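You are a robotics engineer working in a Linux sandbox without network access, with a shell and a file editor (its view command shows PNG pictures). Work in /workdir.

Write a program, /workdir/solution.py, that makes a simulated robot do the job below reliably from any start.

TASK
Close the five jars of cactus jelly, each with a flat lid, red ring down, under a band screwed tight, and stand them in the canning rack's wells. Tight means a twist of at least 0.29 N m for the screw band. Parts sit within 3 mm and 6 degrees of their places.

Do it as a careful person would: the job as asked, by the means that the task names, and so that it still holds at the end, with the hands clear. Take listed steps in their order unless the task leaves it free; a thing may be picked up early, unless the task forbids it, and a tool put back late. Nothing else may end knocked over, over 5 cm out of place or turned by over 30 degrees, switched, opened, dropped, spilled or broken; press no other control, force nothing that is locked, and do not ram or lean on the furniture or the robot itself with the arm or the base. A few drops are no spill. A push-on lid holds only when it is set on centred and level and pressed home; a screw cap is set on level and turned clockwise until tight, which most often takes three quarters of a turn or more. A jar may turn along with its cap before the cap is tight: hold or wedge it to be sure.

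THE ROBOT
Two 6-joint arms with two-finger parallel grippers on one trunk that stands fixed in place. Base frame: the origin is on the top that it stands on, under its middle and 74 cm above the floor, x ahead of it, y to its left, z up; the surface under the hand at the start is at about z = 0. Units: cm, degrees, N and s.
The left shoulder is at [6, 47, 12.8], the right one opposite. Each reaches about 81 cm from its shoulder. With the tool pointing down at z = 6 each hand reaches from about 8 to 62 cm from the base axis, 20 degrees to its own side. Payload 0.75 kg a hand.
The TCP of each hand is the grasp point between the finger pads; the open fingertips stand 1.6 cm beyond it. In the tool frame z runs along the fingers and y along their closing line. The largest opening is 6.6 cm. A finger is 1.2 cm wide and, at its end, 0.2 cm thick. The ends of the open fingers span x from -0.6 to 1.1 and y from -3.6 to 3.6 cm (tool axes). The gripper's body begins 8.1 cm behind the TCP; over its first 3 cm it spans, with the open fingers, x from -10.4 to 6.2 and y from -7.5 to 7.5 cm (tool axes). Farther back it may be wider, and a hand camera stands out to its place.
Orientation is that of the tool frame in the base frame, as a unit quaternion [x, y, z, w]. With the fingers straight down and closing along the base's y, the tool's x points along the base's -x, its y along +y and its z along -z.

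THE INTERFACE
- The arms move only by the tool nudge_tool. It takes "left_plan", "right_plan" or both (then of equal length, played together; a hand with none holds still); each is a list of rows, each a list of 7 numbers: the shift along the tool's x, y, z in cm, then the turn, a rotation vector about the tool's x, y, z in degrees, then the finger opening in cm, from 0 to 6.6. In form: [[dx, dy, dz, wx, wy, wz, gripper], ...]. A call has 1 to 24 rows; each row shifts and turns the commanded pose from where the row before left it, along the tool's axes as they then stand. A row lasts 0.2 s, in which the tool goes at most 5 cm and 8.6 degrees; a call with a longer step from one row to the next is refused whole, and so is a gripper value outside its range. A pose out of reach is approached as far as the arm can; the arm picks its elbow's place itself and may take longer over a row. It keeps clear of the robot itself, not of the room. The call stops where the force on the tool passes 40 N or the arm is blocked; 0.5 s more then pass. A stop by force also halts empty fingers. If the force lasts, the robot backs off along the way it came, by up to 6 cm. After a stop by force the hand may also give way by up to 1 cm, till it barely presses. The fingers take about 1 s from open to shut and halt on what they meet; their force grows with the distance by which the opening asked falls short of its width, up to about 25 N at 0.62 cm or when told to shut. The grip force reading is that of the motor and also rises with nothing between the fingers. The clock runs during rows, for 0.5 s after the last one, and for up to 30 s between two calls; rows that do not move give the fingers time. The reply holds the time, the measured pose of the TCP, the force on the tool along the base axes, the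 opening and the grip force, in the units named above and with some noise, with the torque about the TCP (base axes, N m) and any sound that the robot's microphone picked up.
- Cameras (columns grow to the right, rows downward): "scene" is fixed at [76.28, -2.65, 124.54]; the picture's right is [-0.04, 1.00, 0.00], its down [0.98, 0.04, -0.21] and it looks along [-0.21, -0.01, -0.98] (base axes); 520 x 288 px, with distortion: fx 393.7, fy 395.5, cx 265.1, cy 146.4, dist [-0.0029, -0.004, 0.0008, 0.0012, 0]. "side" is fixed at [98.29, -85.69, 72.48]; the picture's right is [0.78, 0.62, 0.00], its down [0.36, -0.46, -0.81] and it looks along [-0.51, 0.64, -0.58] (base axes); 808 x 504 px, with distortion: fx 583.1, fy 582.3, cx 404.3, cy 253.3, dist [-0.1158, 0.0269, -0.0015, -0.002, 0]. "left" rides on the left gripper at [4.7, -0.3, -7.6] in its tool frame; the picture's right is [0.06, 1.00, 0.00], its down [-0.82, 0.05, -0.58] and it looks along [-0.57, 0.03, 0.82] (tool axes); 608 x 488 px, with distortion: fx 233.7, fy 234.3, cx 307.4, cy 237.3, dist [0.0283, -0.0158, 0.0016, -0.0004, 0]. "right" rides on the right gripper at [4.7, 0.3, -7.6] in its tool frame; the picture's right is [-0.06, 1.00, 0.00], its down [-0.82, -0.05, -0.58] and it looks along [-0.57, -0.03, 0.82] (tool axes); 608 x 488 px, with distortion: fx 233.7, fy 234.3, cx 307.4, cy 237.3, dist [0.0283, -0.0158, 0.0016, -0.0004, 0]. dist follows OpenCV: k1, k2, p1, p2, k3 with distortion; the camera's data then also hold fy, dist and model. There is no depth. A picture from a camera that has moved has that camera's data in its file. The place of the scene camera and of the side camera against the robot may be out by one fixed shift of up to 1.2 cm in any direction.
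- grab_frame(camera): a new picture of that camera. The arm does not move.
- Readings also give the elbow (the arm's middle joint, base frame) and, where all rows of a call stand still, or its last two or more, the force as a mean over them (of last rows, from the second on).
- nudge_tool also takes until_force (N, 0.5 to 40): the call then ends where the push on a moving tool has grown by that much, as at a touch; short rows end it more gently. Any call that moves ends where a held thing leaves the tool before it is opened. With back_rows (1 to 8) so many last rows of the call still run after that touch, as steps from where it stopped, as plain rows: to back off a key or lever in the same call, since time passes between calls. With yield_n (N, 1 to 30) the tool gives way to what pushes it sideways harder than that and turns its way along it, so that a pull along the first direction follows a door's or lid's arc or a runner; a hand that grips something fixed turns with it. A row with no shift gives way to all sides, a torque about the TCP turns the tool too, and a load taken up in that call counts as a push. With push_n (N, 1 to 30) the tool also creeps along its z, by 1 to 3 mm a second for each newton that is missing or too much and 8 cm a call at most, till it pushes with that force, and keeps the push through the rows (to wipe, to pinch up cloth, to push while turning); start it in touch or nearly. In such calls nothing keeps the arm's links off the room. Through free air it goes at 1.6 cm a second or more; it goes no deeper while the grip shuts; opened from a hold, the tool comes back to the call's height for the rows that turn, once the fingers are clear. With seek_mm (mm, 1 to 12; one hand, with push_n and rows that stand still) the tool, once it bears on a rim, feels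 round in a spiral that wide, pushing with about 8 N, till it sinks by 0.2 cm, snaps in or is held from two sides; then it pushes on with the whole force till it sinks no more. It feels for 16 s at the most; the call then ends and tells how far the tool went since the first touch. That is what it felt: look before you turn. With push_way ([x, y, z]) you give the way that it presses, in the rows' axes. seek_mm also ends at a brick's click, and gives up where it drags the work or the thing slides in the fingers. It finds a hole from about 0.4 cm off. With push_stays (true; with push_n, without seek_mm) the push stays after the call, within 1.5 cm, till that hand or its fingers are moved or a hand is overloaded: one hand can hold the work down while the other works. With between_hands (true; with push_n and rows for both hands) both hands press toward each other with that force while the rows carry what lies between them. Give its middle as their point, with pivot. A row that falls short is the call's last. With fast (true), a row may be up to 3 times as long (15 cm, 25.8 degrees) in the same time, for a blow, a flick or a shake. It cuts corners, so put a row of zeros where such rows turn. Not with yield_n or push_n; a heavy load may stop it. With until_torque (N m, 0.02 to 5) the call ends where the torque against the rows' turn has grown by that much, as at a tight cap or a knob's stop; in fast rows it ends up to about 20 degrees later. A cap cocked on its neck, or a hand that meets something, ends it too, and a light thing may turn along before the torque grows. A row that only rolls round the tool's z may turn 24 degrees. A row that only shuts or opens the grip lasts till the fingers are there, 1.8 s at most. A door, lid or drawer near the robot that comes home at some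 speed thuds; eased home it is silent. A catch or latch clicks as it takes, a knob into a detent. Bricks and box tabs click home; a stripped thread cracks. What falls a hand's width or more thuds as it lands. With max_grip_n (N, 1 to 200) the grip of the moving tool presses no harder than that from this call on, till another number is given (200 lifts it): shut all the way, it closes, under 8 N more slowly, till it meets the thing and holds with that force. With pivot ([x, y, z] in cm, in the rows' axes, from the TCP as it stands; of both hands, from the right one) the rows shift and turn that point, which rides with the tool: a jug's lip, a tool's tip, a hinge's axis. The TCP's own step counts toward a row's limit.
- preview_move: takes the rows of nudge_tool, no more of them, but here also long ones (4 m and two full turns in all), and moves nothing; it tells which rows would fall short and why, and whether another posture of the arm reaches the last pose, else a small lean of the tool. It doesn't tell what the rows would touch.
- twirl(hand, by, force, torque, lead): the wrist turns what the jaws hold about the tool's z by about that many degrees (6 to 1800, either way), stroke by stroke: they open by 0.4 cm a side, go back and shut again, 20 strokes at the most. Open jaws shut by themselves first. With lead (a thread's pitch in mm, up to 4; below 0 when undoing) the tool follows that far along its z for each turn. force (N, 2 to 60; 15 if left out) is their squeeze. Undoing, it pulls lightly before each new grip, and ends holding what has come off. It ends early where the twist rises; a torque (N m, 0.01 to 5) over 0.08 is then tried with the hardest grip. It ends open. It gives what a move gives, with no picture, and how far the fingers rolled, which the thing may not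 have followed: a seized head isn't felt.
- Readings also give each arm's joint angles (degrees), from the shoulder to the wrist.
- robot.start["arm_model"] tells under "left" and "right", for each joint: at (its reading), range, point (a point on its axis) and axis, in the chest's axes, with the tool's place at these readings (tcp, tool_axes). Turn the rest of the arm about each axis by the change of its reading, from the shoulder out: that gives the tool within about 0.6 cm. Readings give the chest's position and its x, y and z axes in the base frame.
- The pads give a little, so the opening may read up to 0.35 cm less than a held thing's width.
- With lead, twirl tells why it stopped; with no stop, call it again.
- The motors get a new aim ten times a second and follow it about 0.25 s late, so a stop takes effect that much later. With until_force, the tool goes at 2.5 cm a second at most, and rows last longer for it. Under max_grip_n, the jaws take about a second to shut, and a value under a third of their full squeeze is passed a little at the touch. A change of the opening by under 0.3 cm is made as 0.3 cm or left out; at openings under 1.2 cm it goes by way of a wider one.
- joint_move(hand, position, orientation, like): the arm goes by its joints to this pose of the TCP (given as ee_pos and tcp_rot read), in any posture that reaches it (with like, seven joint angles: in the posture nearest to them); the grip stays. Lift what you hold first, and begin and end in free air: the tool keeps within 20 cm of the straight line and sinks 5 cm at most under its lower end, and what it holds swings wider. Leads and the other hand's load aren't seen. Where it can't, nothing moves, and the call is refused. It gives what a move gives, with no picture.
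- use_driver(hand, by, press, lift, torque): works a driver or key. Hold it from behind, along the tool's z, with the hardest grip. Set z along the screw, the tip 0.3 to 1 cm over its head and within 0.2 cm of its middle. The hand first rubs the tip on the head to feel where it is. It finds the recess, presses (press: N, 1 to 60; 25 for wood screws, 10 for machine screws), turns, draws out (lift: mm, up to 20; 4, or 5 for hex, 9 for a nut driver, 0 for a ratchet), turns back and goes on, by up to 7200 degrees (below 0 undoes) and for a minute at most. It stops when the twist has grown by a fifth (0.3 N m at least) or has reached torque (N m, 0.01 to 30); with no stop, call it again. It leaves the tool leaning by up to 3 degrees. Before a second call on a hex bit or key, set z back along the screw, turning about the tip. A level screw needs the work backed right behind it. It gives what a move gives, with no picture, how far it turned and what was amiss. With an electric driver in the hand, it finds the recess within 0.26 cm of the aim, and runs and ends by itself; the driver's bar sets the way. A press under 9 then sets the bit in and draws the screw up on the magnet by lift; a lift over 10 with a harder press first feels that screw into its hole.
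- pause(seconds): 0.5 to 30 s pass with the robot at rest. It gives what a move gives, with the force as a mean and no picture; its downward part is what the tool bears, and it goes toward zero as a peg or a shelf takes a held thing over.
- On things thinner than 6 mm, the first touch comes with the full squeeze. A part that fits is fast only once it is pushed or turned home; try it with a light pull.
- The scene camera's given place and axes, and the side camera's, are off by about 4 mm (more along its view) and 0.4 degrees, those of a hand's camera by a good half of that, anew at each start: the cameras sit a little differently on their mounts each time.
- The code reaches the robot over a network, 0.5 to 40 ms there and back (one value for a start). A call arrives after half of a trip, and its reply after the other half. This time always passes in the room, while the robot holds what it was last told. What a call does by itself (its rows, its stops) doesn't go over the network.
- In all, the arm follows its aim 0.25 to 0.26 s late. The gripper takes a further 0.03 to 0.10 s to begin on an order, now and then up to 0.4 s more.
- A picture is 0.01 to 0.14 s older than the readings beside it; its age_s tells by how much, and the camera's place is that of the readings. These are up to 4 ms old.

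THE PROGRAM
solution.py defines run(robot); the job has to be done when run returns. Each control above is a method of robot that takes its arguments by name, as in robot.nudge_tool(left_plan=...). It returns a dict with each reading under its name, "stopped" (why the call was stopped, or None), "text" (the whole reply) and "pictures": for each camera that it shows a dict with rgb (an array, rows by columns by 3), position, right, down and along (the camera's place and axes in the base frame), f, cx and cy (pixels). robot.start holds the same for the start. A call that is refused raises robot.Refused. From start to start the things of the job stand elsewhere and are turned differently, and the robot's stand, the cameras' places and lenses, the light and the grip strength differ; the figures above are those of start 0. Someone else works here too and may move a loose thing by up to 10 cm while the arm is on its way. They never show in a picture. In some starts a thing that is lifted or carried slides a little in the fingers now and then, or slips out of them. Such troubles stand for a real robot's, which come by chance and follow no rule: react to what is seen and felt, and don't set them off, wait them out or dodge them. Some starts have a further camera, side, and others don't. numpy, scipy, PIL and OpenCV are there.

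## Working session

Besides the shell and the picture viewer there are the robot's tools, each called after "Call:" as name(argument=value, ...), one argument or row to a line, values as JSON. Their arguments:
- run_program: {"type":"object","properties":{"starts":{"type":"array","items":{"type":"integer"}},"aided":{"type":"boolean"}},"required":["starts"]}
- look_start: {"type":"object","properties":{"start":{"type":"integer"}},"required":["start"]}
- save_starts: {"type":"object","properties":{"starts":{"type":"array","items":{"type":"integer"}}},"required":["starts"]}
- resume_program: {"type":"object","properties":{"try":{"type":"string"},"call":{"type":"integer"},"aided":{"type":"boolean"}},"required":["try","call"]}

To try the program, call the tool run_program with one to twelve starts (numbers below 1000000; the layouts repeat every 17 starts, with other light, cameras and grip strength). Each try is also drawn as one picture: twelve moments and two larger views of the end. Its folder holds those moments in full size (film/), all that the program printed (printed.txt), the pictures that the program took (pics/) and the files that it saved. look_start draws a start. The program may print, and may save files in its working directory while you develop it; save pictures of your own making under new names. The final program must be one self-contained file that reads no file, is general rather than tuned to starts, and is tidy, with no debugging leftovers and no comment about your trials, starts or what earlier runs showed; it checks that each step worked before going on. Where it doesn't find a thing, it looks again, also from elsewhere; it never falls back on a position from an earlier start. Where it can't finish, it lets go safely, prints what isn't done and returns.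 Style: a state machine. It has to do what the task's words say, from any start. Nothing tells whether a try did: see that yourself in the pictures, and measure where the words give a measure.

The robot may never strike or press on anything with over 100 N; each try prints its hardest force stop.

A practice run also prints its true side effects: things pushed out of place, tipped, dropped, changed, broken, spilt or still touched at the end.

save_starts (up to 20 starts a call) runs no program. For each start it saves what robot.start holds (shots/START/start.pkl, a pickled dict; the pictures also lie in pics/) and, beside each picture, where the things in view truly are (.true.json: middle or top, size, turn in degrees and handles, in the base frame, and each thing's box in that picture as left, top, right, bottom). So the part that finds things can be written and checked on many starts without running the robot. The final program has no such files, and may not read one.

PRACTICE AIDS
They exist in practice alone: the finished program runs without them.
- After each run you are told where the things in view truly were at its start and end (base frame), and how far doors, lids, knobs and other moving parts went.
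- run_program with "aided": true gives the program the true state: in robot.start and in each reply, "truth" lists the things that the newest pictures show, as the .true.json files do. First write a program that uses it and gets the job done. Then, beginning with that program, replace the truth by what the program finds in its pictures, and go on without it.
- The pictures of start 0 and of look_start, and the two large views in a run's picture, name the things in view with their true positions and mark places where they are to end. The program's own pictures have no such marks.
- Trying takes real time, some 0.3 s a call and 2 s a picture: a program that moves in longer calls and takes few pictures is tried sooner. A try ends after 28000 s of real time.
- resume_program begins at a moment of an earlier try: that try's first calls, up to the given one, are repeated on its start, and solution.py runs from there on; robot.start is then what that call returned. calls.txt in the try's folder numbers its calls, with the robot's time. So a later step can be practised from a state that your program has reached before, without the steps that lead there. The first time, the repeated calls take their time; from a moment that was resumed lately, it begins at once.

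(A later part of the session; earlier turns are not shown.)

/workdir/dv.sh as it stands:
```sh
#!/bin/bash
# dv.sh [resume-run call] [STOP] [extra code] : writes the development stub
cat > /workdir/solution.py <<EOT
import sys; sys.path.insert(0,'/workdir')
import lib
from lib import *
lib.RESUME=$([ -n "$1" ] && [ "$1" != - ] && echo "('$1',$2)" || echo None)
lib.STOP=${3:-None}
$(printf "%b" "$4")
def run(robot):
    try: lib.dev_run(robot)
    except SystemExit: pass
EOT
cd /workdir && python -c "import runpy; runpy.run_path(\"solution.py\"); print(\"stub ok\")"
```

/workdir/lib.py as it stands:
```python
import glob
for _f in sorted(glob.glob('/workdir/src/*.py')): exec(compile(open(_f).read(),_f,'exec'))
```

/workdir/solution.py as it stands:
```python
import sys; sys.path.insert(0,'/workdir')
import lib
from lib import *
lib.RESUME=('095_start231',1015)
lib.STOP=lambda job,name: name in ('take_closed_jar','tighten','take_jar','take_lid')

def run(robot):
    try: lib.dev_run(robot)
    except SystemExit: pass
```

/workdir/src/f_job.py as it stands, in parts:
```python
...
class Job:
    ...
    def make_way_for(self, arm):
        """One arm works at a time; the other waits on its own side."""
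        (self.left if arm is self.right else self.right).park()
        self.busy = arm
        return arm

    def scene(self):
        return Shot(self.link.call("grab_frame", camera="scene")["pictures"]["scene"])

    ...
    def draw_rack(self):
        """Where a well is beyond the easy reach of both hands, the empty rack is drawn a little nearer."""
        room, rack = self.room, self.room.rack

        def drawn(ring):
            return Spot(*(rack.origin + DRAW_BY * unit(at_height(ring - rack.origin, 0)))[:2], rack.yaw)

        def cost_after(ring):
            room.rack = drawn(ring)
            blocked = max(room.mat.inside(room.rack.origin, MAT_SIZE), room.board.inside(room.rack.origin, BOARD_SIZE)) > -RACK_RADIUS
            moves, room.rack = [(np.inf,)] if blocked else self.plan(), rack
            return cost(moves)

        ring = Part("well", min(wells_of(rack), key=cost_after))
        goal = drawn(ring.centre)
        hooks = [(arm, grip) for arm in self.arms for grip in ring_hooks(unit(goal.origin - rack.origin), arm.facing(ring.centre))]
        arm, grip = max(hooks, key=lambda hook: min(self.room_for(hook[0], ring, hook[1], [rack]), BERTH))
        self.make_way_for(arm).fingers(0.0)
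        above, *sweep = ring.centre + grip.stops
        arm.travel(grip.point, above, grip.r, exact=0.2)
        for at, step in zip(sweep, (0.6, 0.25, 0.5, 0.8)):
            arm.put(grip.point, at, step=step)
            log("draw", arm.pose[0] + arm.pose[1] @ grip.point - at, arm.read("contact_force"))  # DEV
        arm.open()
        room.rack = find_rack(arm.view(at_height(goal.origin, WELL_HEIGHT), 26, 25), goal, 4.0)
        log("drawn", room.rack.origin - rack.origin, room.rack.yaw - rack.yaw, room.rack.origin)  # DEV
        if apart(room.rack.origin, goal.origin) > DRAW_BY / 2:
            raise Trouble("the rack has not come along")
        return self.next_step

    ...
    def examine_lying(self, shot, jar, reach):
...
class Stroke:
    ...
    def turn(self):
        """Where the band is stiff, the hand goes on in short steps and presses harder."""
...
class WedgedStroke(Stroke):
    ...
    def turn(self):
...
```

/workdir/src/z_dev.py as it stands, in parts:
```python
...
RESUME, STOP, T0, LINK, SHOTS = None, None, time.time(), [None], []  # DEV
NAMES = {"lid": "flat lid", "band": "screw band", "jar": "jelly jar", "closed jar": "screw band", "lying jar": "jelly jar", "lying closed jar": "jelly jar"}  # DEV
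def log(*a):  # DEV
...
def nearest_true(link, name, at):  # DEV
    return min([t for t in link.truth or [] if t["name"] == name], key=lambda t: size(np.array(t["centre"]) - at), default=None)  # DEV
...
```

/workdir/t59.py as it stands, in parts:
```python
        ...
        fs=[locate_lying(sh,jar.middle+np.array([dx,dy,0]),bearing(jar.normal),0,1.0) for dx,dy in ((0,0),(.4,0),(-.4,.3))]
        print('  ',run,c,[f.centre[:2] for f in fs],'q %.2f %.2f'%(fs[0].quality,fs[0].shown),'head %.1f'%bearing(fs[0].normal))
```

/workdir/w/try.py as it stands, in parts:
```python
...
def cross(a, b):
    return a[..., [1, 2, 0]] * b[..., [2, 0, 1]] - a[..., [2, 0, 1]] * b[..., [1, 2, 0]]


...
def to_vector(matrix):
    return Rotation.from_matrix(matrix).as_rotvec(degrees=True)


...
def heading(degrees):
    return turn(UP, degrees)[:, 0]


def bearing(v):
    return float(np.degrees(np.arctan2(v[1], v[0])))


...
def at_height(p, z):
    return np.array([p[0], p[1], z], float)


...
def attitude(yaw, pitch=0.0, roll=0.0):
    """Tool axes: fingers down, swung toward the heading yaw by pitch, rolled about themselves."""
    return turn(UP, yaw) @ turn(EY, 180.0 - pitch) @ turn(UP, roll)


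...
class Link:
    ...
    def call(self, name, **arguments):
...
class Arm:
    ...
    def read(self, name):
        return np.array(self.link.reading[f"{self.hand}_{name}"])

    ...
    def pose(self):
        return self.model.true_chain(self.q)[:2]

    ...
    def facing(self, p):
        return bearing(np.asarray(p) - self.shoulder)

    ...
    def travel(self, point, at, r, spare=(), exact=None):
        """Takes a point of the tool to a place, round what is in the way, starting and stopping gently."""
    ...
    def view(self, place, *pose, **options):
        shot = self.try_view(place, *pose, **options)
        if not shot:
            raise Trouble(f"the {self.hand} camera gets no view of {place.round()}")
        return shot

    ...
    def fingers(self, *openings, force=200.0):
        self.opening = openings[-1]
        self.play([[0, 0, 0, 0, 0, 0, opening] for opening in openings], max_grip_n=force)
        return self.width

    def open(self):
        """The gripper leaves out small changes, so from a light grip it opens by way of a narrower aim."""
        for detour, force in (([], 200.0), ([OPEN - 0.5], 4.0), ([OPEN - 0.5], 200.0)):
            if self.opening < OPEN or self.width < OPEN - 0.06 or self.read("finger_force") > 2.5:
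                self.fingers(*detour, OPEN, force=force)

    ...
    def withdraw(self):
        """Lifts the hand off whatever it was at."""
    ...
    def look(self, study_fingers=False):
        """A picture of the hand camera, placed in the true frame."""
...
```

```bash
cd /workdir && sed -n 130,150p runs/104_start231/log.txt | cut -c1-200; grep -n "def finger_edges" -A14 src/*.py | cut -c1-200; grep -n "^FLANK" -A3 src/b_vision.py | cut -c1-220; grep -n "jar's foot" src/*.py | cut -c1-220; sed -n 14,20p src/c_arm.py; grep -n "take_by_body" -A22 runs/102_start231/log.txt | cut -c1-200 | head -60
```

```text
1158 shut [-0.17 -0.16  0.09] [-13.9   9.2  -0.2] 6.51
1159 gripped lying closed jar [58.58  5.35  3.5 ] lean 90.0 q 0.57 1.00 | true [54.2, 5.4, 3.5] d [-0.84  0.19  0.  ] tilt 88
1161 lifted closed jar [58.54  5.49  5.98] lean 90.1 q 0.00 0.00 | true [58.2, 6.4, 7.9] d [-0.49 -0.87 -1.92] tilt 53
1161 w 6.47
1161 == bring_jar t 1896 real 299
1161 route 6.2 False 4 0.30
1166 slanted closed jar [44.69  9.55 13.51] lean 34.8 q 0.00 0.00 | true [43.3, 10.0, 13.5] d [ 0.94 -0.3  -0.67] tilt 1
1166 w 6.47 lean 34.81030333005717
1169 swivel [ 0.18  0.07 -0.49] [ 6.2 -7.6 -7. ] 6.49 8.0
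1170 swivel closed jar [38.79 11.57 11.02] lean 0.0 q 0.00 0.00 | true [42.2, 10.6, 10.2] d [-3.41  0.97 -0.01] tilt 1
1171 swivel [0.43 0.04 0.15] [ 6.5 -7.2 -3.1] 6.49 8.1
1172 swivel closed jar [38.79 11.57 11.02] lean 0.0 q 0.00 0.00 | true [40.8, 11.1, 10.5] d [-2.01  0.47 -0.31] tilt 9
1173 swivel [ 0.75 -0.24  0.73] [ 3.8 -2.9  6.5] 6.4 5.5
1174 swivel closed jar [38.79 11.57 11.02] lean 0.0 q 0.00 0.00 | true [40.0, 11.1, 10.6] d [-1.21  0.47 -0.41] tilt 14
1178 upright closed jar [38.79 11.57 11.02] lean 0.0 q 0.00 0.00 | true [42.2, 10.6, 10.2] d [-3.41  0.97 -0.01] tilt 0
1178 == next_step t 1925 real 338
1178 == inspect_closed_jar t 1925 real 338
1181 work shows band off 2.85 rise 0.66 lean 1.5
1181 top band [41.58 10.99 11.26] lean 1.5 q 0.78 1.00 | true [42.2, 10.6, 10.2] d [-0.64  0.4   0.23] tilt 0
1181 plan [('0.37', 2, 'l', 54), ('0.99', 1, 'l', 62)]
1181 == take_closed_jar t 1932 real 346
src/b_vision.py:166:def finger_edges(opening):
src/b_vision.py-167-    """Points on the fingers' outline as the hand camera sees it, and the way it runs there."""
src/b_vision.py-168-    front, back = np.array([TIP_FRONT, opening / 2, TIP_Z]), np.array([TIP_BACK, opening / 2, TIP_Z])
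src/b_vision.py-169-    long, short = np.linspace(0.12, 1, 10)[:, None], np.linspace(0.2, 0.8, 6)[:, None]
src/b_vision.py-170-    points = np.vstack([back + [0, TIP_THICK, 0] + long * BACK_EDGE, back + short * (front - back),
src/b_vision.py-171-                        front + long * FRONT_EDGE])
src/b_vision.py-172-    ways = np.vstack([0 * long + BACK_EDGE, 0 * short + back - front, 0 * long - FRONT_EDGE])
src/b_vision.py-173-    return np.vstack([points, points * [1, -1, 1]]), np.vstack([ways, ways * [-1, 1, -1]])
src/b_vision.py-174-
src/b_vision.py-175-
src/b_vision.py-176-def plate_edges(feet):
src/b_vision.py-177-    """The same for the front halves of the octagonal plates that the arms stand on."""
src/b_vision.py-178-    outward = np.repeat([heading(angle) for angle in range(-90, 91, 45)], 9, 0)
src/b_vision.py-179-    ways = cross(UP, outward)
src/b_vision.py-180-    points = PLATE_RADIUS * outward + np.tile(np.linspace(-3.2, 3.2, 9), 5)[:, None] * ways
29:FLANK = [(3.41, 6.0, 5.0, WALL, GREY, 0), (3.1, 6.0, 5.0, WALL, GREY, 0), (3.1, 6.0, 5.0, WALL, RED, -1),
30-         (3.1, 0.75, 0.0, NEAR, GREY, 0), (3.1, 0.75, 0.0, NEAR, RED, -1), (2.7, 0.7, 0.7, NEAR, GREY, 0)]
31-
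32-PLATE_RADIUS = 10.2
src/b_vision.py:25:    "jar's foot": [(2.95, 0.0, 0.0, ALL, GREY, 0)],
PALM = np.vstack([box((-2.5, 2.5), (-7.5, 7.5), (-8.1, -11.1)), box((-10.4, -6.0), (-2.2, 2.2), (-8.0, -12.0)),
                  box((3.2, 6.2), (-1.8, 1.8), (-7.6, -11.0)), box((-2.5, 2.5), (-2.5, 2.5), (-11.1, -22.5))])
FINGER = np.vstack([box((-2.0, 2.35), (0.75, 4.3), (-5.6, -8.0)), *(
    np.linspace(tip, root, 8) for tip, root in (([TIP_BACK, TIP_THICK, TIP_Z], [2.3, 3.3, -5.4]), ([TIP_BACK, 0, TIP_Z], [2.3, 0.7, -5.4]),
                                               ([TIP_FRONT, 0, TIP_Z], [-2.3, 0.6, -4.4]), ([TIP_FRONT, TIP_THICK, TIP_Z], [-2.3, 2.6, -5.4])))])
# The links' undersides, from their joints: toward the next joint, along the joint's axis, and up.
UPPER_ARM = np.vstack([box((12.0, 30.0), (-2.2, 2.2), (-1.4, -1.4), 1.2), box((28.3, 28.3), (-4.7, 4.7), (-7.6, -1.4), 1.2)]) @ turn(EY, 11.3)
23:1033 == take_by_body t 1700 real 1696
24-1033 grip [-4.   -5.    0.17] -8.481305296987795 1.5013096288643082
25-1036 lying lying closed jar [38.03 -1.06  3.5 ] lean 90.0 q 0.44 1.00 | true [41.6, 3.6, 3.5] d [-0.74 -0.27  0.  ] tilt 88
26-1047 foot [ 0.71  0.64 -0.02] 0.6527777777777778 0.9
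27-1047      lying closed jar [38.03 -1.06  3.5 ] lean 90.0 q 0.44 1.00 | true [42.0, 2.4, 3.5] d [-1.14  0.93  0.  ] tilt 88
28-1051 gripped lying closed jar [38.03 -1.06  3.5 ] lean 90.0 q 0.44 1.00 | true [39.9, 1.0, 3.5] d [0.96 2.33 0.  ] tilt 89
29-1052 == bring_jar t 1731 real 1734
30-1052 route 0.0 False 4 0.80
31-1057 slanted closed jar [44.54  9.78 13.28] lean 39.4 q 0.00 0.00 | true [46.3, 9.4, 14.8] d [-2.26  0.56 -2.16] tilt 39
32-1060 swivel [-0.27  0.37 -1.07] [ 5.6 -6.8 -8.6] 6.19 7.2
33-1061 swivel closed jar [38.79 11.57 11.02] lean 0.0 q 0.00 0.00 | true [44.8, 10.0, 11.0] d [-6.01  1.57 -0.81] tilt 43
34-1062 swivel [-0.25  0.34 -1.1 ] [ 5.6 -9.  -8.2] 6.19 6.7
35-1063 swivel closed jar [38.79 11.57 11.02] lean 0.0 q 0.00 0.00 | true [43.5, 10.4, 10.7] d [-4.71  1.17 -0.51] tilt 43
36-1064 swivel [-0.17  0.4  -1.09] [ 5.5 -8.6 -8.2] 6.19 7.3
37-1065 swivel closed jar [38.79 11.57 11.02] lean 0.0 q 0.00 0.00 | true [42.2, 10.8, 10.2] d [-3.41  0.77 -0.01] tilt 43
38-1069 upright closed jar [38.79 11.57 11.02] lean 0.0 q 0.00 0.00 | true [47.6, 9.4, 11.8] d [-8.81  2.17 -1.61] tilt 88
39-1069 == next_step t 1762 real 1785
40-1069 == inspect_closed_jar t 1762 real 1785
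41-1074 Trouble: the jar in work is not seen
42-1074 == regroup t 1771 real 1798
43-1074 == next_step t 1771 real 1798
44-1074 == find_work t 1771 real 1798
45-1076 look left [38.79 11.57  4.  ] None
--
50:1082 == take_by_body t 1783 real 1813
51-1082   ! little room left 0.54
52-1082 grip [12.97  9.96  1.13] -7.950701769545783 0.5389875188805959
53-1085 lying lying closed jar [32.06 13.62  3.5 ] lean 90.0 q 0.52 1.00 | true [27.3, 13.5, 3.5] d [-0.45  0.31  0.  ] tilt 88
54-1100 foot [-0.07  0.16  0.16] 0.85 1.0
55-1100      lying closed jar [32.06 13.62  3.5 ] lean 90.0 q 0.52 1.00 | true [27.4, 13.4, 3.5] d [-0.55  0.41  0.  ] tilt 88
56-1104 gripped lying closed jar [32.06 13.62  3.5 ] lean 90.0 q 0.52 1.00 | true [28.9, 14.3, 3.6] d [-2.05 -0.49 -0.1 ] tilt 89
57-1105 == bring_jar t 1812 real 1850
58-1105 route 0.0 False 4 1.51
59-1109 slanted closed jar [42.45  9.76 12.24] lean 26.0 q 0.00 0.00 | true [43.7, 10.2, 12.3] d [-1.6  -0.33 -0.81] tilt 44
60-1112 swivel [ 0.23 -0.05  0.24] [ 6.5 -6.9 -2.9] 6.26 7.7
61-1113 swivel closed jar [38.79 11.57 11.02] lean 0.0 q 0.00 0.00 | true [42.7, 10.4, 10.0] d [-3.91  1.17  0.19] tilt 38
62-1114 swivel [ 0.32 -0.11  0.69] [ 5.8 -6.2  0.6] 6.26 7.6
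63-1115 swivel closed jar [38.79 11.57 11.02] lean 0.0 q 0.00 0.00 | true [41.6, 10.7, 10.3] d [-2.81  0.87 -0.11] tilt 31
64-1116 swivel [ 0.26 -0.07  0.23] [ 1.6 -0.8  4.4] 6.15 5.1
65-1117 swivel closed jar [38.79 11.57 11.02] lean 0.0 q 0.00 0.00 | true [39.7, 11.3, 10.6] d [-0.91  0.27 -0.41] tilt 19
66-1121 upright closed jar [38.79 11.57 11.02] lean 0.0 q 0.00 0.00 | true [47.5, 9.4, 12.4] d [-8.71  2.17 -2.21] tilt 84
67-1121 == next_step t 1838 real 1903
68-1121 == inspect_closed_jar t 1838 real 1903
69-1126 Trouble: the jar in work is not seen
70-1126 == regroup t 1848 real 1920
71-1126 == next_step t 1848 real 1920
72-1126 == find_work t 1848 real 1920
```

```bash
cd /workdir && cat > x1.py <<'EOF'
import lib
from lib import *
log=lib.log
def true_jar(job,jar):
    job.link.call("grab_frame",camera="scene")
    j=nearest_true(job.link,"jelly jar",jar.middle); b=nearest_true(job.link,"screw band",jar.centre)
    c=np.array(j["centre"]); n=np.array(b["centre"])-c
    return c,j["tilt"],bearing(n)
def take_by_body(job,arm,jar):
    job.make_way_for(arm).open()
    for pitch in (28,5,40):
        yaw=bearing(jar.normal); r=attitude(yaw,pitch)
        arm.travel(PAD,jar.middle-7*jar.normal+7*UP,r,exact=0.12)
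        jar=job.examine_lying(arm.look(),jar,1.0)
        yaw=bearing(jar.normal); r=attitude(yaw,pitch); F=turn(UP,yaw)
        c0,t0,h0=true_jar(job,jar)
        log("pitch",pitch,"true",c0,t0,"head %.1f est %.1f"%(h0,yaw))
        foot=at_height(jar.foot,0.22+0.5*abs(np.sin(pitch*RADIAN)))
        def st(tag,at):
            c,t,h=true_jar(job,jar)
            log(tag,"miss",(arm.pose[0]+arm.pose[1]@PAD-at)@F,"F",arm.read("contact_force")@F,"w",arm.width,"jar moved",(c-c0)@F,"head %.1f"%h,"spin",to_vector(arm.pose[1]@r.T)@F)
        try:
            arm.put(PAD,foot-2*jar.normal+3*UP,r,step=0.7,exact=0.06)
            arm.put(PAD,foot-2*jar.normal,r,step=0.35,exact=0.06); st("behind",foot-2*jar.normal)
            end=5.8+3.1*np.tan((pitch-10)*RADIAN)
            for s in np.linspace(0,end,7):
                arm.put(PAD,foot+s*jar.normal,r,step=0.3,exact=0.1); st("s %.1f"%s,foot+s*jar.normal)
            arm.fingers(5.0,force=7.0); st("light",foot+s*jar.normal)
            arm.fingers(5.0); st("hard",foot+s*jar.normal)
            arm.open(); st("open",foot+s*jar.normal)
            arm.put(PAD,foot-2*jar.normal,r,step=0.3); st("back",foot-2*jar.normal)
            arm.put(PAD,foot-3*jar.normal+7*UP,r,step=0.7)
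        except Trouble as t:
            log("T",t); arm.withdraw()
        jar=job.examine_lying(arm.view(jar.middle - 3 * heading(arm.facing(jar.middle)), 22, 3),jar,2.5)
    raise SystemExit
Job.take_by_body=take_by_body
EOF
./dv.sh 095_start231 1015 None "import x1"
```

```text
stub ok
```

Call:
resume_program(
  try="095_start231",
  call=1015,
  aided=true,
)

```text
start 231: the program ran to its end; ended at 1867 s after 151 calls; force stops 1, the hardest at 44 N; side effects: none; picture: runs/105_start231/film.png
truly, at the start (base frame, cm): canning rack middle [54.2, -10.1, 1.9], turned -92.0 degrees; jelly jar middle [51.4, -40.3, 5.8], turned -9.0 degrees; flat lid middle [62.5, 12.6, 2.4], turned 89.0 degrees; jelly jar middle [66.1, -33.6, 5.8], turned -104.0 degrees; flat lid middle [62.7, 23.0, 2.4], turned 89.0 degrees; jelly jar middle [50.6, -28.2, 5.8], turned -177.0 degrees; flat lid middle [62.8, 33.4, 2.4], turned 89.0 degrees; jelly jar middle [48.5, -52.7, 5.8], turned -41.0 degrees; flat lid middle [63.0, 43.8, 2.4], turned 89.0 degrees; jelly jar middle [39.7, -29.9, 5.8], turned 45.0 degrees; flat lid middle [51.6, 18.0, 2.4], turned 89.0 degrees; screw band middle [40.5, 12.9, 1.8], turned 89.0 degrees; screw band middle [37.3, 22.1, 1.8], turned -100.0 degrees; screw band middle [51.7, 30.5, 1.8], turned 68.0 degrees; screw band middle [37.9, 46.8, 1.7], turned 27.0 degrees; screw band middle [53.0, 42.6, 1.8], turned -62.0 degrees
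truly, at the end (base frame, cm): canning rack middle [54.5, -10.7, 1.9], turned -91.0 degrees; jelly jar middle [38.2, -1.9, 3.5], turned -18.0 degrees; flat lid middle [56.9, -18.6, 10.4], turned 8.0 degrees; jelly jar middle [47.7, -15.4, 5.6], turned -128.0 degrees; flat lid middle [47.7, -15.3, 10.4], turned 13.0 degrees; jelly jar middle [62.7, -10.9, 5.6], turned 109.0 degrees; flat lid middle [36.9, -6.5, 3.8], turned -17.0 degrees; jelly jar middle [48.5, -52.7, 5.8], turned -41.0 degrees; flat lid middle [63.3, 44.3, 2.4], turned 88.0 degrees; jelly jar middle [56.9, -18.6, 5.6], turned -14.0 degrees; flat lid middle [62.7, -11.0, 10.4], turned 2.0 degrees; screw band middle [56.9, -18.6, 10.0], turned -63.0 degrees; screw band middle [62.7, -10.9, 10.0], turned 85.0 degrees; screw band middle [47.7, -15.4, 10.0], turned -114.0 degrees; screw band middle [38.1, 47.8, 1.7], turned 27.0 degrees; screw band middle [37.0, -6.1, 3.7], turned 157.0 degrees
```

```bash
cd /workdir && sed -n '22,200p' runs/105_start231/log.txt | cut -c1-210
```

```text
1033 lying lying closed jar [38.86 -0.73  3.5 ] lean 90.0 q 0.51 1.00 | true [42.2, 3.4, 3.5] d [-0.44  0.21  0.  ] tilt 88
1033 == take_by_body t 1700 real 69
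1036 lying lying closed jar [38.78 -1.01  3.5 ] lean 90.0 q 0.54 1.00 | true [42.2, 3.4, 3.5] d [-0.57 -0.04  0.  ] tilt 88
1037 pitch 28 true [42.2  3.4  3.5] 88 head -122.6 est -123.1
1046 behind miss [-0.03  0.13  1.23] F [ -3.68 -14.69  19.1 ] w 6.59 jar moved [0. 0. 0.] head -122.6 spin [ 0.06 -1.52  0.41]
1048   ! stop 1048 ['left_ee_pos: [46.62, 9.28, 3.17]', 'left_contact_force: [1.3, -1.2, 0.4]', 'left_gripper_width: 6.59', 'left_elbow: [27.58, 33.11, 29.51]', "left joints allow a turn about the tool's z of: 
1048 T stopped in row 1 (left hand): the force on the tool passed its limit at 44 N (the readings are from after the stop)
1052 lying lying closed jar [38.89 -0.71  3.5 ] lean 90.0 q 0.48 1.00 | true [42.2, 3.4, 3.5] d [-0.39  0.21  0.  ] tilt 88
1059 lying lying closed jar [38.55 -1.13  3.5 ] lean 90.0 q 0.43 1.00 | true [42.2, 3.4, 3.5] d [-0.71 -0.22  0.  ] tilt 88
1060 pitch 5 true [42.2  3.4  3.5] 88 head -122.6 est -124.2
1068 behind miss [-0.07  0.02  1.18] F [ -2.81 -13.29  22.1 ] w 6.59 jar moved [0. 0. 0.] head -122.6 spin [ 0.09 -0.23  0.46]
1071 s 0.0 miss [-1.85  0.85  1.29] F [-8.56  4.22 27.6 ] w 6.59 jar moved [0. 0. 0.] head -122.6 spin [2.48 0.49 1.51]
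1074 s 0.9 miss [-2.73  0.91  1.25] F [-15.14 -11.52  29.6 ] w 6.59 jar moved [0. 0. 0.] head -121.9 spin [1.49 0.82 1.83]
1077 s 1.8 miss [-3.67  0.96  1.22] F [-16.1   0.9  32. ] w 6.59 jar moved [0.08 0.06 0.  ] head -121.9 spin [1.02 0.19 3.28]
1080 s 2.8 miss [-3.64  1.09  1.25] F [-16.2   -2.32  29.3 ] w 6.57 jar moved [0.94 0.4  0.  ] head -118.9 spin [ 1.35 -0.28  3.87]
1083 s 3.7 miss [-3.78  1.11  1.3 ] F [-13.96  12.15  28.8 ] w 6.55 jar moved [1.57 0.71 0.  ] head -117.8 spin [ 2.29 -0.28  3.92]
1086 s 4.6 miss [-2.88  0.67  0.16] F [-12.91   9.72  21.7 ] w 6.57 jar moved [2.73 1.5  0.  ] head -113.0 spin [-0.13 -0.1   3.14]
1089 s 5.5 miss [-3.39  0.66  0.21] F [-15.15   6.26  21.6 ] w 6.59 jar moved [2.73 1.5  0.  ] head -113.0 spin [0.22 0.17 3.56]
1091 light miss [-2.2   0.52  0.22] F [-11.54   5.93  20.  ] w 6.24 jar moved [3.65 1.39 0.  ] head -114.2 spin [ 0.63 -0.79  2.81]
1093 hard miss [-2.16  0.49  0.22] F [-12.09  -0.73  17.  ] w 6.19 jar moved [3.7  1.31 0.  ] head -113.0 spin [ 0.57 -0.75  2.7 ]
1097 open miss [-2.1   0.62  0.26] F [-11.46   0.66  18.2 ] w 6.51 jar moved [3.65 1.39 0.  ] head -114.2 spin [ 1.12 -0.59  2.62]
1099 back miss [ 5.27 -0.21  0.3 ] F [ 8.37 14.53  9.4 ] w 6.47 jar moved [ 4.02 -0.04  0.  ] head -113.0 spin [ 1.46 -3.4  -2.12]
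1102 lying lying closed jar [37.21 -4.5   3.5 ] lean 90.0 q 0.69 0.86 | true [39.9, 0.1, 3.5] d [-0.49  0.13  0.  ] tilt 88
1109 lying lying closed jar [37.1  -4.69  3.5 ] lean 90.0 q 0.51 1.00 | true [39.9, 0.1, 3.5] d [-0.65 -0.03  0.  ] tilt 88
1110 pitch 40 true [39.9  0.1  3.5] 88 head -113.0 est -114.3
1123 behind miss [-0.02  0.13  0.25] F [-1.33 -4.33  9.4 ] w 6.57 jar moved [0. 0. 0.] head -113.0 spin [ 0.54 -0.38  0.54]
1126 s 0.0 miss [-1.4   0.73  0.28] F [-8.89  0.48 11.8 ] w 6.59 jar moved [0. 0. 0.] head -113.0 spin [1.37 0.36 1.53]
1131 s 1.3 miss [-0.29  0.32  0.22] F [-4.17 13.59  8.2 ] w 6.47 jar moved [0.81 0.15 0.  ] head -107.2 spin [0.7 0.3 0.3]
1137 s 2.5 miss [-0.37  0.25  0.2 ] F [-7.29  2.3  13.  ] w 6.53 jar moved [1.19 0.76 0.  ] head -104.3 spin [0.12 0.19 1.18]
1142 s 3.8 miss [-0.7   0.54  0.24] F [-12.41  -6.05  15.5 ] w 6.59 jar moved [1.34 1.16 0.  ] head -103.4 spin [1.01 0.48 1.6 ]
1145 s 5.1 miss [-1.26  0.79  0.23] F [-11.58   3.77  17.5 ] w 6.59 jar moved [1.26 1.34 0.  ] head -103.1 spin [0.71 0.18 1.16]
1148 s 6.3 miss [-1.79  1.16  0.2 ] F [-10.28   9.4   15.4 ] w 6.53 jar moved [1.23 1.65 0.  ] head -103.1 spin [0.65 0.21 2.24]
1151 s 7.6 miss [-2.53  1.43  0.2 ] F [-16.51   1.32  18.2 ] w 6.53 jar moved [1.24 1.88 0.  ] head -104.7 spin [0.31 0.32 2.79]
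1153 light miss [-1.86  1.38  0.21] F [-12.02   4.01  14.1 ] w 6.32 jar moved [1.77 1.68 0.  ] head -107.2 spin [1.   0.09 2.72]
1155 hard miss [-1.75  1.34  0.22] F [-12.18   3.39  14.8 ] w 6.3 jar moved [1.9  1.63 0.  ] head -105.9 spin [ 0.99 -0.04  2.76]
1159 open miss [-1.04  1.12  0.26] F [-9.68  1.99 12.  ] w 6.36 jar moved [2.47 1.34 0.  ] head -108.9 spin [ 1.34 -0.42  2.33]
1162 back miss [ 4.37 -1.59  0.22] F [7.82 7.71 5.6 ] w 6.57 jar moved [ 2.52 -0.73  0.  ] head -105.9 spin [-0.19 -1.91 -2.7 ]
1166 lying lying closed jar [36.19 -6.72  3.5 ] lean 90.0 q 0.62 0.94 | true [38.2, -1.9, 3.5] d [-0.38  0.14  0.  ] tilt 88
```

```bash
cd /workdir && grep -n "def floor" -A48 src/e_room.py | cut -c1-200
```

```text
129:    def floor(self, point):
130-        """The height of the surface under a point."""
131-        if max(self.mat.inside(point, MAT_SIZE), self.board.inside(point, BOARD_SIZE)) > 0:
132-            return MAT_TOP
133-        return RACK_FLOOR if apart(point, self.rack.origin) < RACK_RADIUS else 0.0
134-
135-    def support(self, top):
136-        """The height of what a jar with this top stands on: the surface under it, or the rack's rings."""
137-        perched = apart(top, self.rack.origin) < RACK_RADIUS and top[2] > WELL_HEIGHT + BULK["jar"][1] - 0.8
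138-        return WELL_HEIGHT + 0.2 if perched else self.floor(top)
139-
140-    def card_distance(self, points):
141-        half = np.array([*CARD_SIZE, 1.0]) / 2
142-        return beyond(np.abs(self.card.local(points) @ turn(EY, 90 - CARD_LEAN) + half * [1, 0, 1]) - half).min()
143-
144-    def distance(self, points, spare=()):
145-        """The least distance of these points from the card, the rack and the parts, but for the spared ones."""
146-        card = self.card_distance(points)
147-        solids = [part for part in self.parts if part not in spare]
148-        if self.rack not in spare and points[:, 2].min() < WELL_HEIGHT + 3:
149-            solids += [Part("plate", self.rack.origin + RACK_FLOOR * UP), *(Part("well", well + 0.2 * UP) for well in wells_of(self.rack))]
150-        return float(min([card, 5 * card, *(solid.distance(points).min() for solid in solids)]))
151-
152-    def hide_card(self, shot):
153-        """Its drawings of bands and jars are not to be taken for parts."""
154-        face = box((-CARD_SIZE[0], 0), np.array([-0.5, 0.5]) * CARD_SIZE[1], (0, 0))
155-        shot.hide_ahead(self.card.world(face @ turn(EY, 90 - CARD_LEAN).T), 2)
156-
157-    def of_kind(self, *kinds):
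158-        return [part for part in self.parts if part.kind in kinds]
159-
160-    def at(self, part):
161-        """What is now known to be in a part's place."""
162-        return next((known for known in self.of_kind(part.kind) if apart(known.centre, part.centre) < 3.5), part)
163-
164-    def forget(self, *parts):
165-        self.parts = [part for part in self.parts if part not in parts]
166-
167-    def learn(self, part):
168-        """Takes note of a part, in place of whatever was known to be there."""
169-        self.forget(*[known for known in self.parts if apart(known.middle, part.middle) < 3.5])
170-        self.parts.append(part)
171-        return part
```

```bash
cd /workdir && cat > x1.py <<'EOF'
import lib
from lib import *
log=lib.log
def true_jar(job,jar):
    job.link.call("grab_frame",camera="scene")
    j=nearest_true(job.link,"jelly jar",jar.middle); b=nearest_true(job.link,"screw band",jar.centre)
    c=np.array(j["centre"]); n=np.array(b["centre"])-c
    return c,j["tilt"],bearing(n)
def take_by_body(job,arm,jar):
    job.make_way_for(arm).open()
    for bank,pitch,top in ((0,0,3.3),(-8,0,3.3),(8,0,3.3),(0,10,3.3),(0,-10,3.3),(16,0,3.3),(0,20,2.8),(0,0,2.4)):
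        def att(): 
            t=turn(jar.normal,bank); return t@attitude(bearing(jar.normal),pitch),t@UP
        r,up=att()
        try:
            arm.travel(PAD,jar.centre-top*jar.normal+6*up,r,exact=0.12)
            jar=job.examine_lying(arm.look(),jar,1.0); r,up=att(); F=turn(UP,bearing(jar.normal))
            c0,t0,h0=true_jar(job,jar)
            at=jar.centre-top*jar.normal+1.05*up
            def st(tag,at):
                c,t,h=true_jar(job,jar)
                log(tag,"miss",(arm.pose[0]+arm.pose[1]@PAD-at)@F,"F",arm.read("contact_force")@F,"w",arm.width,"jar moved",(c-c0)@F,"tilt",t)
            log("--- bank",bank,"pitch",pitch,"top",top)
            arm.put(PAD,at+1.6*up,r,step=0.6,exact=0.06)
            for press in (0.2,0.3,0.6,0.9):
                arm.put(PAD,at-press*up,step=0.25,learn=False)
                w=arm.fingers(5.0); st("shut",at)
                if w>6.42: break
                arm.open()
            here=at; edge=jar.foot+0.6*jar.normal-3.39*UP; side=cross(UP,jar.normal)
            arc=[edge+turn(side,-a)@(at-edge) for a in (0,12,25,38,50)]
            for k,p in enumerate(arc[1:]):
                arm.put(PAD,p,step=0.3,learn=False)
                if k in (0,3): st("raised",p)
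            for p in arc[-2::-1]: arm.put(PAD,p+0.15*UP,step=0.4,learn=False)
            st("back",at)
        except Trouble as t:
            log("T",t)
        arm.open(); arm.withdraw()
        jar=job.examine_lying(arm.view(jar.middle - 3 * heading(arm.facing(jar.middle)), 22, 3),jar,3.0)
    raise SystemExit
Job.take_by_body=take_by_body
EOF
./dv.sh 095_start231 1015 None "import x1"
```

```text
stub ok
```

Call:
resume_program(
  try="095_start231",
  call=1015,
  aided=true,
)

```text
start 231: the program ran to its end; ended at 2203 s after 344 calls; force stops 0; side effects: none; picture: runs/106_start231/film.png
truly, at the start (base frame, cm): canning rack middle [54.2, -10.1, 1.9], turned -92.0 degrees; jelly jar middle [51.4, -40.3, 5.8], turned -9.0 degrees; flat lid middle [62.5, 12.6, 2.4], turned 89.0 degrees; jelly jar middle [66.1, -33.6, 5.8], turned -104.0 degrees; flat lid middle [62.7, 23.0, 2.4], turned 89.0 degrees; jelly jar middle [50.6, -28.2, 5.8], turned -177.0 degrees; flat lid middle [62.8, 33.4, 2.4], turned 89.0 degrees; jelly jar middle [48.5, -52.7, 5.8], turned -41.0 degrees; flat lid middle [63.0, 43.8, 2.4], turned 89.0 degrees; jelly jar middle [39.7, -29.9, 5.8], turned 45.0 degrees; flat lid middle [51.6, 18.0, 2.4], turned 89.0 degrees; screw band middle [40.5, 12.9, 1.8], turned 89.0 degrees; screw band middle [37.3, 22.1, 1.8], turned -100.0 degrees; screw band middle [51.7, 30.5, 1.8], turned 68.0 degrees; screw band middle [37.9, 46.8, 1.7], turned 27.0 degrees; screw band middle [53.0, 42.6, 1.8], turned -62.0 degrees
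truly, at the end (base frame, cm): canning rack middle [54.3, -10.2, 1.9], turned -93.0 degrees; jelly jar middle [47.7, -5.1, 5.6], turned -133.0 degrees; flat lid middle [56.6, -18.2, 10.4], turned 6.0 degrees; jelly jar middle [47.5, -14.7, 5.6], turned -130.0 degrees; flat lid middle [47.5, -14.7, 10.4], turned 12.0 degrees; jelly jar middle [62.7, -10.7, 5.6], turned 108.0 degrees; flat lid middle [47.8, -5.2, 10.4], turned -102.0 degrees; jelly jar middle [57.4, -2.4, 5.6], turned -7.0 degrees; flat lid middle [57.5, -2.5, 10.4], turned -2.0 degrees; jelly jar middle [56.6, -18.2, 5.6], turned -16.0 degrees; flat lid middle [62.7, -10.8, 10.4], turned 1.0 degrees; screw band middle [56.6, -18.2, 10.0], turned -65.0 degrees; screw band middle [62.7, -10.7, 10.0], turned 84.0 degrees; screw band middle [47.5, -14.7, 10.0], turned -116.0 degrees; screw band middle [57.4, -2.4, 10.0], turned -163.0 degrees; screw band middle [47.7, -5.1, 10.0], turned 4.0 degrees
1280 Band 5 has taken a twist of 0.38 N m.
1302 Trouble: the left hand has no room to take the next part
1359 All jars stand closed in the rack.
```

```bash
cd /workdir && sed -n '24,110p' runs/106_start231/log.txt | cut -c1-200
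```

```text
1040 == inspect_closed_jar t 1710 real 76
1042 work shows band off 0.12 rise 0.88 lean 13.9
1042 top band [46.15  4.96 10.48] lean 13.9 q 0.69 1.00 | true [46.7, 4.8, 9.6] d [-0.57  0.35  0.07] tilt 13
1042 == right_closed_jar t 1712 real 79
1042 askew left 44 [ 0.68  0.17 -0.72] 2.0
1049 closed [-0.14 -0.09  0.11] q 0.73 1.00
1052 closed [-0.02 -0.    0.02] q 0.69 0.57
1061 at [-0.04 -0.07  0.17] [ 0.8 -2.9  4. ]
1063 == bring_jar t 1739 real 106
1063 route 0.0 False 4 2.93
1074 == next_step t 1756 real 129
1074 == inspect_closed_jar t 1756 real 129
1077 work shows band off 0.50 rise 0.65 lean 0.4
1077 top band [39.11 11.18 11.25] lean 0.4 q 0.66 1.00 | true [39.7, 10.9, 10.2] d [-0.59  0.29  0.22] tilt 0
1077 plan [('0.37', 2, 'l', 54), ('0.99', 1, 'l', 62)]
1077 == take_closed_jar t 1762 real 136
1079 well 2 [47.24 -5.01  3.65] moved [ 0.19 -0.19  0.  ] [ 0.02  0.   -0.04] {1: 0.63, 2: 0.59}
1085 closed [ 0.03  0.11 -0.14] q 0.69 0.87
1087 closed [ 0.02 -0.09  0.07] q 0.72 0.65
1093 at [ 0.11 -0.11  0.11] [ 1.5 -1.4  3.8]
1095 == stow t 1788 real 157
1095   ! little room left 1.38
1095 route 0.0 False 4 1.10
1105 probe [ 0.09 -0.04  0.  ] foot [ 0.28 -0.12 -1.08] F [ 1.4 -1.9 -0.4] 6.15
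1106 down [ 0.14 -0.1   0.23] F [-6.3  8.   2.1]
1114 == inspect_closed_jar t 1815 real 199
1116 work shows band off 0.47 rise 0.55 lean 1.5
1116 top band [47.13 -4.84 10.95] lean 1.5 q 0.63 1.00 | true [47.6, -5.1, 10.0] d [-0.48  0.27  0.12] tilt 0
1116 plan [('0.00', 2, 'r', 44), ('0.99', 1, 'l', 62)]
1118 == next_step t 1825 real 209
1118 == take_jar t 1825 real 209
1121 examine jar [ 48.11 -52.71  10.56] lean 0.9 q 0.95 1.00 | true [48.5, -52.7, 5.8] d [-0.34 -0.06 -0.04] tilt 0
1125 examine jar [ 48.01 -52.53  10.53] lean 0.4 q 0.52 0.98 | true [48.5, -52.7, 5.8] d [-0.47  0.14 -0.07] tilt 0
1134 at [0.17 0.01 0.07] [1.1 0.  2.9]
1137 hold jar q 0.40 0.41 moved [ 0.57 -0.33 -0.02] 2.7 w 6.17 23.9 ahead/up [-1.37  1.5 ] True
1137 hold jar q 0.40 0.41 moved [ 0.57 -0.33 -0.02] 2.7 w 6.17 23.9 ahead/up [-1.37  1.5 ] True
1137 == bring_jar t 1850 real 228
1137 route 6.2 True 12 0.12
1149 hold jar q 0.53 0.41 moved [ 0.15  0.36 -0.13] 3.5 w 6.15 23.8 ahead/up [-1.66  1.37] True
1149 hold jar [38.88 12.01 13.56] lean 3.6 q 0.53 0.41 | true [39.7, 11.8, 8.7] d [-0.71  0.49  0.07] tilt 3
1158 == next_step t 1892 real 273
1158 == inspect_station t 1892 real 273
1161 work shows jar off 0.62 rise 0.22 lean 0.3
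1161 top jar [39.18 11.09 10.82] lean 0.3 q 0.98 1.00 | true [39.7, 10.8, 5.8] d [-0.53  0.28  0.22] tilt 0
1161 == take_lid t 1901 real 279
1163 examine lid [62.48 43.78  2.64] lean 0.6 q 0.71 1.00 | true [63.0, 43.8, 2.4] d [-0.52 -0.02  0.06] tilt 0
1167 at [ 0.07  0.01 -0.01] [11.5  0.  -3.2]
1170 hold lid q 0.57 0.85 moved [0.12 0.12 0.08] 0.6 w 6.26 7.5 ahead/up [-1.26  1.36] True
1170 hold lid [62.33 43.81  5.77] lean 0.6 q 0.57 0.85 | true [62.8, 43.8, 5.5] d [-0.47  0.01  0.09] tilt 0
1170 == set_lid t 1914 real 290
1178 hold lid q 0.49 0.85 moved [ 0.06  0.06 -0.02] 0.2 w 6.26 7.3 ahead/up [-1.22  1.38] True
1178 hold lid [40.12 10.22 14.99] lean 1.5 q 0.49 0.85 | true [40.6, 10.0, 14.7] d [-0.48  0.22  0.11] tilt 2
1178 under it [-0.02  0.04 -0.04] q 0.93 0.34
1185 above [-0.12  0.03 -0.03]
1186 lowered [ 0.02 -0.02  0.27] [ 1.1 -1.7  5.3]
1191 == inspect_station t 1939 real 319
1194 work shows lid off 0.08 rise 0.24 lean 0.6
1194 top lid [39.13 11.2  11.07] lean 0.6 q 0.87 1.00 | true [39.7, 10.9, 10.6] d [-0.57  0.3   0.29] tilt 0
1194 == take_band t 1943 real 323
1196 examine band [37.02 47.23  2.68] lean 11.4 q 0.65 1.00 | true [37.8, 47.0, 1.7] d [-0.69  0.1   0.17] tilt 14
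1206 hold band q 0.83 0.56 moved [-0.12 -0.06  0.01] 1.6 w 0.84 24.2 ahead/up [0.36 0.02] True
1206 hold band [36.76 47.49  5.66] lean 12.0 q 0.83 0.56 | true [37.5, 47.3, 4.7] d [-0.63  0.06  0.14] tilt 13
1206 == set_band t 1957 real 334
1211 hold band q 0.76 0.56 moved [ 0.17  0.1  -0.08] 1.0 w 0.84 24.3 ahead/up [0.48 0.44] True
1211 hold band [40.32 10.16 14.87] lean 1.1 q 0.76 0.56 | true [40.7, 9.9, 14.0] d [-0.39  0.28  0.04] tilt 1
1211 under it [ 0.06 -0.09  0.27] q 0.78 0.33
1217 above [-0.04  0.02 -0.01]
1218 lowered [ 0.09  0.02 -0.07] [ 0.5 -0.4  3.2]
1219 hold band q 0.85 0.56 moved [-0.08 -0.    0.06] 0.1 w 0.84 24.1 ahead/up [0.42 0.53] True
1219 hold band [39.2  11.13 12.12] lean 0.1 q 0.85 0.56 | true [39.7, 10.9, 11.1] d [-0.5   0.24  0.19] tilt 1
1219 set [0. 0. 0.] [0.01 0.02 1.29] 0.1 [ 0.5 -0.4  3.2]
1222 == inspect_station t 1976 real 353
1225 work shows band off 0.12 rise 0.99 lean 1.3
1225 top band [39.24 11.22 11.81] lean 1.3 q 0.55 1.00 | true [39.7, 10.8, 10.8] d [-0.47  0.41  0.18] tilt 0
1225 == tighten t 1979 real 357
1229 band [-0.37 -0.42 -0.08] 0.6388888888888888
1238   roll -162  8 e [ 0.1  -0.1   0.27] F [-3.4  2.7 10.3] T [-0.02  0.13  0.03] w 6.30 
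1239   roll -162 18 e [ 0.11 -0.08  0.26] F [-1.9  2.  15.9] T [0.03 0.2  0.  ] w 6.30 
1240   roll -132 18 e [ 0.02 -0.01  0.25] F [-1.  -0.5 19. ] T [-0.25  0.08 -0.13] w 6.30 
1241   roll -102 18 e [0.01 0.06 0.21] F [-2.5  1.7 16.6] T [-0.14  0.07 -0.11] w 6.30 
1242   roll  -72 18 e [0.07 0.1  0.18] F [-2.5  3.8 17.3] T [-0.23  0.06 -0.13] w 6.30 
1243   roll  -42 18 e [0.08 0.07 0.13] F [-2.4  2.8 16.4] T [-0.14  0.07 -0.1 ] w 6.30 
1244   roll  -12 18 e [ 0.12 -0.01  0.09] F [-1.7  2.  14.9] T [-0.14 -0.2  -0.09] w 6.30 
1245   roll   18 18 e [ 0.15 -0.06  0.02] F [ 5.1 -5.9 18.7] T [ 0.15  0.05 -0.11] w 6.30 
1246   roll   48 18 e [ 0.11 -0.08 -0.02] F [ 4.1 -3.7 19. ] T [ 0.04  0.05 -0.16] w 6.30 
1247   roll   78 18 e [ 0.03 -0.07 -0.04] F [ 5.3 -7.3 19.7] T [ 0.34 -0.   -0.08] w 6.30 
1248   roll  108 18 e [-0.01 -0.1  -0.09] F [ 6.  -6.5 19.4] T [ 0.07  0.11 -0.08] w 6.30 
```

```bash
cd /workdir && sed -n '1,24p' runs/106_start231/log.txt | cut -c1-160; grep -n -B12 -A12 "Trouble" runs/106_start231/log.txt | cut -c1-170; ./dv.sh 095_start231 1015 "lambda job,name: name in ('inspect_closed_jar',)" "import x1"
```

```text
1015 == find_work t 1651 real 1
1017 look left [45.87  5.75  4.  ] None
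1017 found lying closed jar [44.81 -0.66  7.79] lean 60.1 q 0.53 1.00 | true [45.1, 3.6, 5.1] d [-0.53  0.26  0.09] tilt 61
1017 == stand_up t 1655 real 8
1019 lying lying closed jar [44.76 -0.63  7.68] lean 60.5 q 0.58 1.00 | true [45.1, 3.6, 5.1] d [-0.53  0.31  0.01] tilt 61
1019 == push_clear t 1661 real 13
1019 push [ 1.    0.04 -0.  ] 0.0 gain 0.62 (True, 0.9202572819789785)
1019 push [ 1.    0.04 -0.  ] 3.7 gain 0.42 (True, 0.7234282590259753)
1019 push [ 1.    0.04 -0.  ] -3.7 gain -0.17 (True, 0.1287352733657287)
1019 push [-1.   -0.04  0.  ] 0.0 gain 0.73 (True, 1.0308187755509433)
1019 push [-1.   -0.04  0.  ] 3.7 gain 0.34 (True, 0.6384708552277674)
1019 push [-1.   -0.04  0.  ] -3.7 gain 0.62 (True, 0.9202572819789789)
1019 push [ 0.04 -1.    0.  ] 0.0 gain -1.02 (True, -0.7163825791394371)
1019 push [-0.04  1.   -0.  ] 0.0 gain 1.38 (True, 1.5240891630486537)
1025 pushed left [-0.09  0.15 -0.7 ] [-2.5  4.9  2.1]
1028 pushed left [-2.71 -3.72  1.81] [  2.7 -21.7   5.6]
1029 pushed left [-0.37 -0.32 -0.26] [-7.2  9.3  0.7]
1029 == find_work t 1692 real 60
1032 look left [44.34  9.22  4.  ] None
1036 look left [44.34  9.22  4.  ] None
1038 look left [42. 18.  4.] None
1040 look left [42.  0.  4.] ('band', array([46.06,  4.88, 10.87]), 13.217445262254856, np.float64(0.7135678391959799), np.float64(1.0))
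1040 == next_step t 1710 real 76
1040 == inspect_closed_jar t 1710 real 76
140-1283 top band [39.08 11.27 11.14] lean 0.3 q 0.73 1.00 | true [39.6, 10.9, 10.2] d [-0.52  0.37  0.11] tilt 0
141-1283 == inspect_closed_jar t 2077 real 465
142-1285 work shows band off 0.02 rise 0.36 lean 0.4
143-1285 top band [39.07 11.25 11.18] lean 0.4 q 0.74 1.00 | true [39.6, 10.9, 10.2] d [-0.53  0.35  0.15] tilt 0
144-1285 plan [('0.99', 1, 'l', 62)]
145-1285 == take_closed_jar t 2079 real 469
146-1287 well 1 [56.56 -2.19  3.65] moved [-0.09  0.11  0.  ] [-0.    0.    0.15] {1: 0.55}
147-1291 closed [ 0.    0.05 -0.04] q 0.68 0.84
148-1295 closed [-0.1  -0.04  0.04] q 0.54 0.84
149-1300 at [ 0.04 -0.04  0.06] [ 0.9 -1.9  3.3]
150-1302 == stow t 2104 real 492
151-1302   ! little room left -0.06
152:1302 Trouble: the left hand has no room to take the next part
153-1302 == regroup t 2104 real 492
154-1303 == bring_jar t 2107 real 495
155-1303 route 0.0 False 4 7.24
156-1313 == next_step t 2122 real 513
157-1313 == inspect_closed_jar t 2122 real 513
158-1315 work shows band off 0.05 rise 0.61 lean 0.4
159-1315 top band [38.81 11.52 11.21] lean 0.4 q 0.73 1.00 | true [39.3, 11.2, 10.2] d [-0.49  0.32  0.18] tilt 0
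160-1315 plan [('1.59', 1, 'l', 62)]
161-1315 == take_closed_jar t 2127 real 519
162-1317 well 1 [56.49 -2.26  3.65] moved [-0.07 -0.08  0.  ] [0.   0.   0.12] {1: 0.53}
163-1321 closed [ 0.02  0.04 -0.04] q 0.70 0.82
164-1323 closed [ 0.01 -0.03 -0.06] q 0.56 0.84
stub ok
```

Call:
resume_program(
  try="095_start231",
  call=1015,
  aided=true,
)

```text
start 231: the program ran to its end; ended at 1857 s after 135 calls; force stops 0; side effects: none; picture: runs/107_start231/film.png
truly, at the start (base frame, cm): canning rack middle [54.2, -10.1, 1.9], turned -92.0 degrees; jelly jar middle [51.4, -40.3, 5.8], turned -9.0 degrees; flat lid middle [62.5, 12.6, 2.4], turned 89.0 degrees; jelly jar middle [66.1, -33.6, 5.8], turned -104.0 degrees; flat lid middle [62.7, 23.0, 2.4], turned 89.0 degrees; jelly jar middle [50.6, -28.2, 5.8], turned -177.0 degrees; flat lid middle [62.8, 33.4, 2.4], turned 89.0 degrees; jelly jar middle [48.5, -52.7, 5.8], turned -41.0 degrees; flat lid middle [63.0, 43.8, 2.4], turned 89.0 degrees; jelly jar middle [39.7, -29.9, 5.8], turned 45.0 degrees; flat lid middle [51.6, 18.0, 2.4], turned 89.0 degrees; screw band middle [40.5, 12.9, 1.8], turned 89.0 degrees; screw band middle [37.3, 22.1, 1.8], turned -100.0 degrees; screw band middle [51.7, 30.5, 1.8], turned 68.0 degrees; screw band middle [37.9, 46.8, 1.7], turned 27.0 degrees; screw band middle [53.0, 42.6, 1.8], turned -62.0 degrees
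truly, at the end (base frame, cm): canning rack middle [54.2, -10.1, 1.9], turned -92.0 degrees; jelly jar middle [43.5, 3.6, 3.5], turned -42.0 degrees; flat lid middle [56.6, -18.1, 10.4], turned 7.0 degrees; jelly jar middle [47.4, -14.7, 5.6], turned -129.0 degrees; flat lid middle [47.4, -14.7, 10.4], turned 12.0 degrees; jelly jar middle [62.4, -10.6, 5.6], turned 108.0 degrees; flat lid middle [40.6, -0.2, 3.7], turned -40.0 degrees; jelly jar middle [48.5, -52.7, 5.8], turned -41.0 degrees; flat lid middle [63.0, 43.8, 2.4], turned 89.0 degrees; jelly jar middle [56.6, -18.1, 5.6], turned -15.0 degrees; flat lid middle [62.5, -10.6, 10.4], turned 1.0 degrees; screw band middle [56.6, -18.1, 10.0], turned -64.0 degrees; screw band middle [62.4, -10.6, 10.0], turned 84.0 degrees; screw band middle [47.4, -14.7, 10.0], turned -115.0 degrees; screw band middle [37.8, 47.0, 1.7], turned 27.0 degrees; screw band middle [40.8, 0.2, 3.7], turned -31.0 degrees
```

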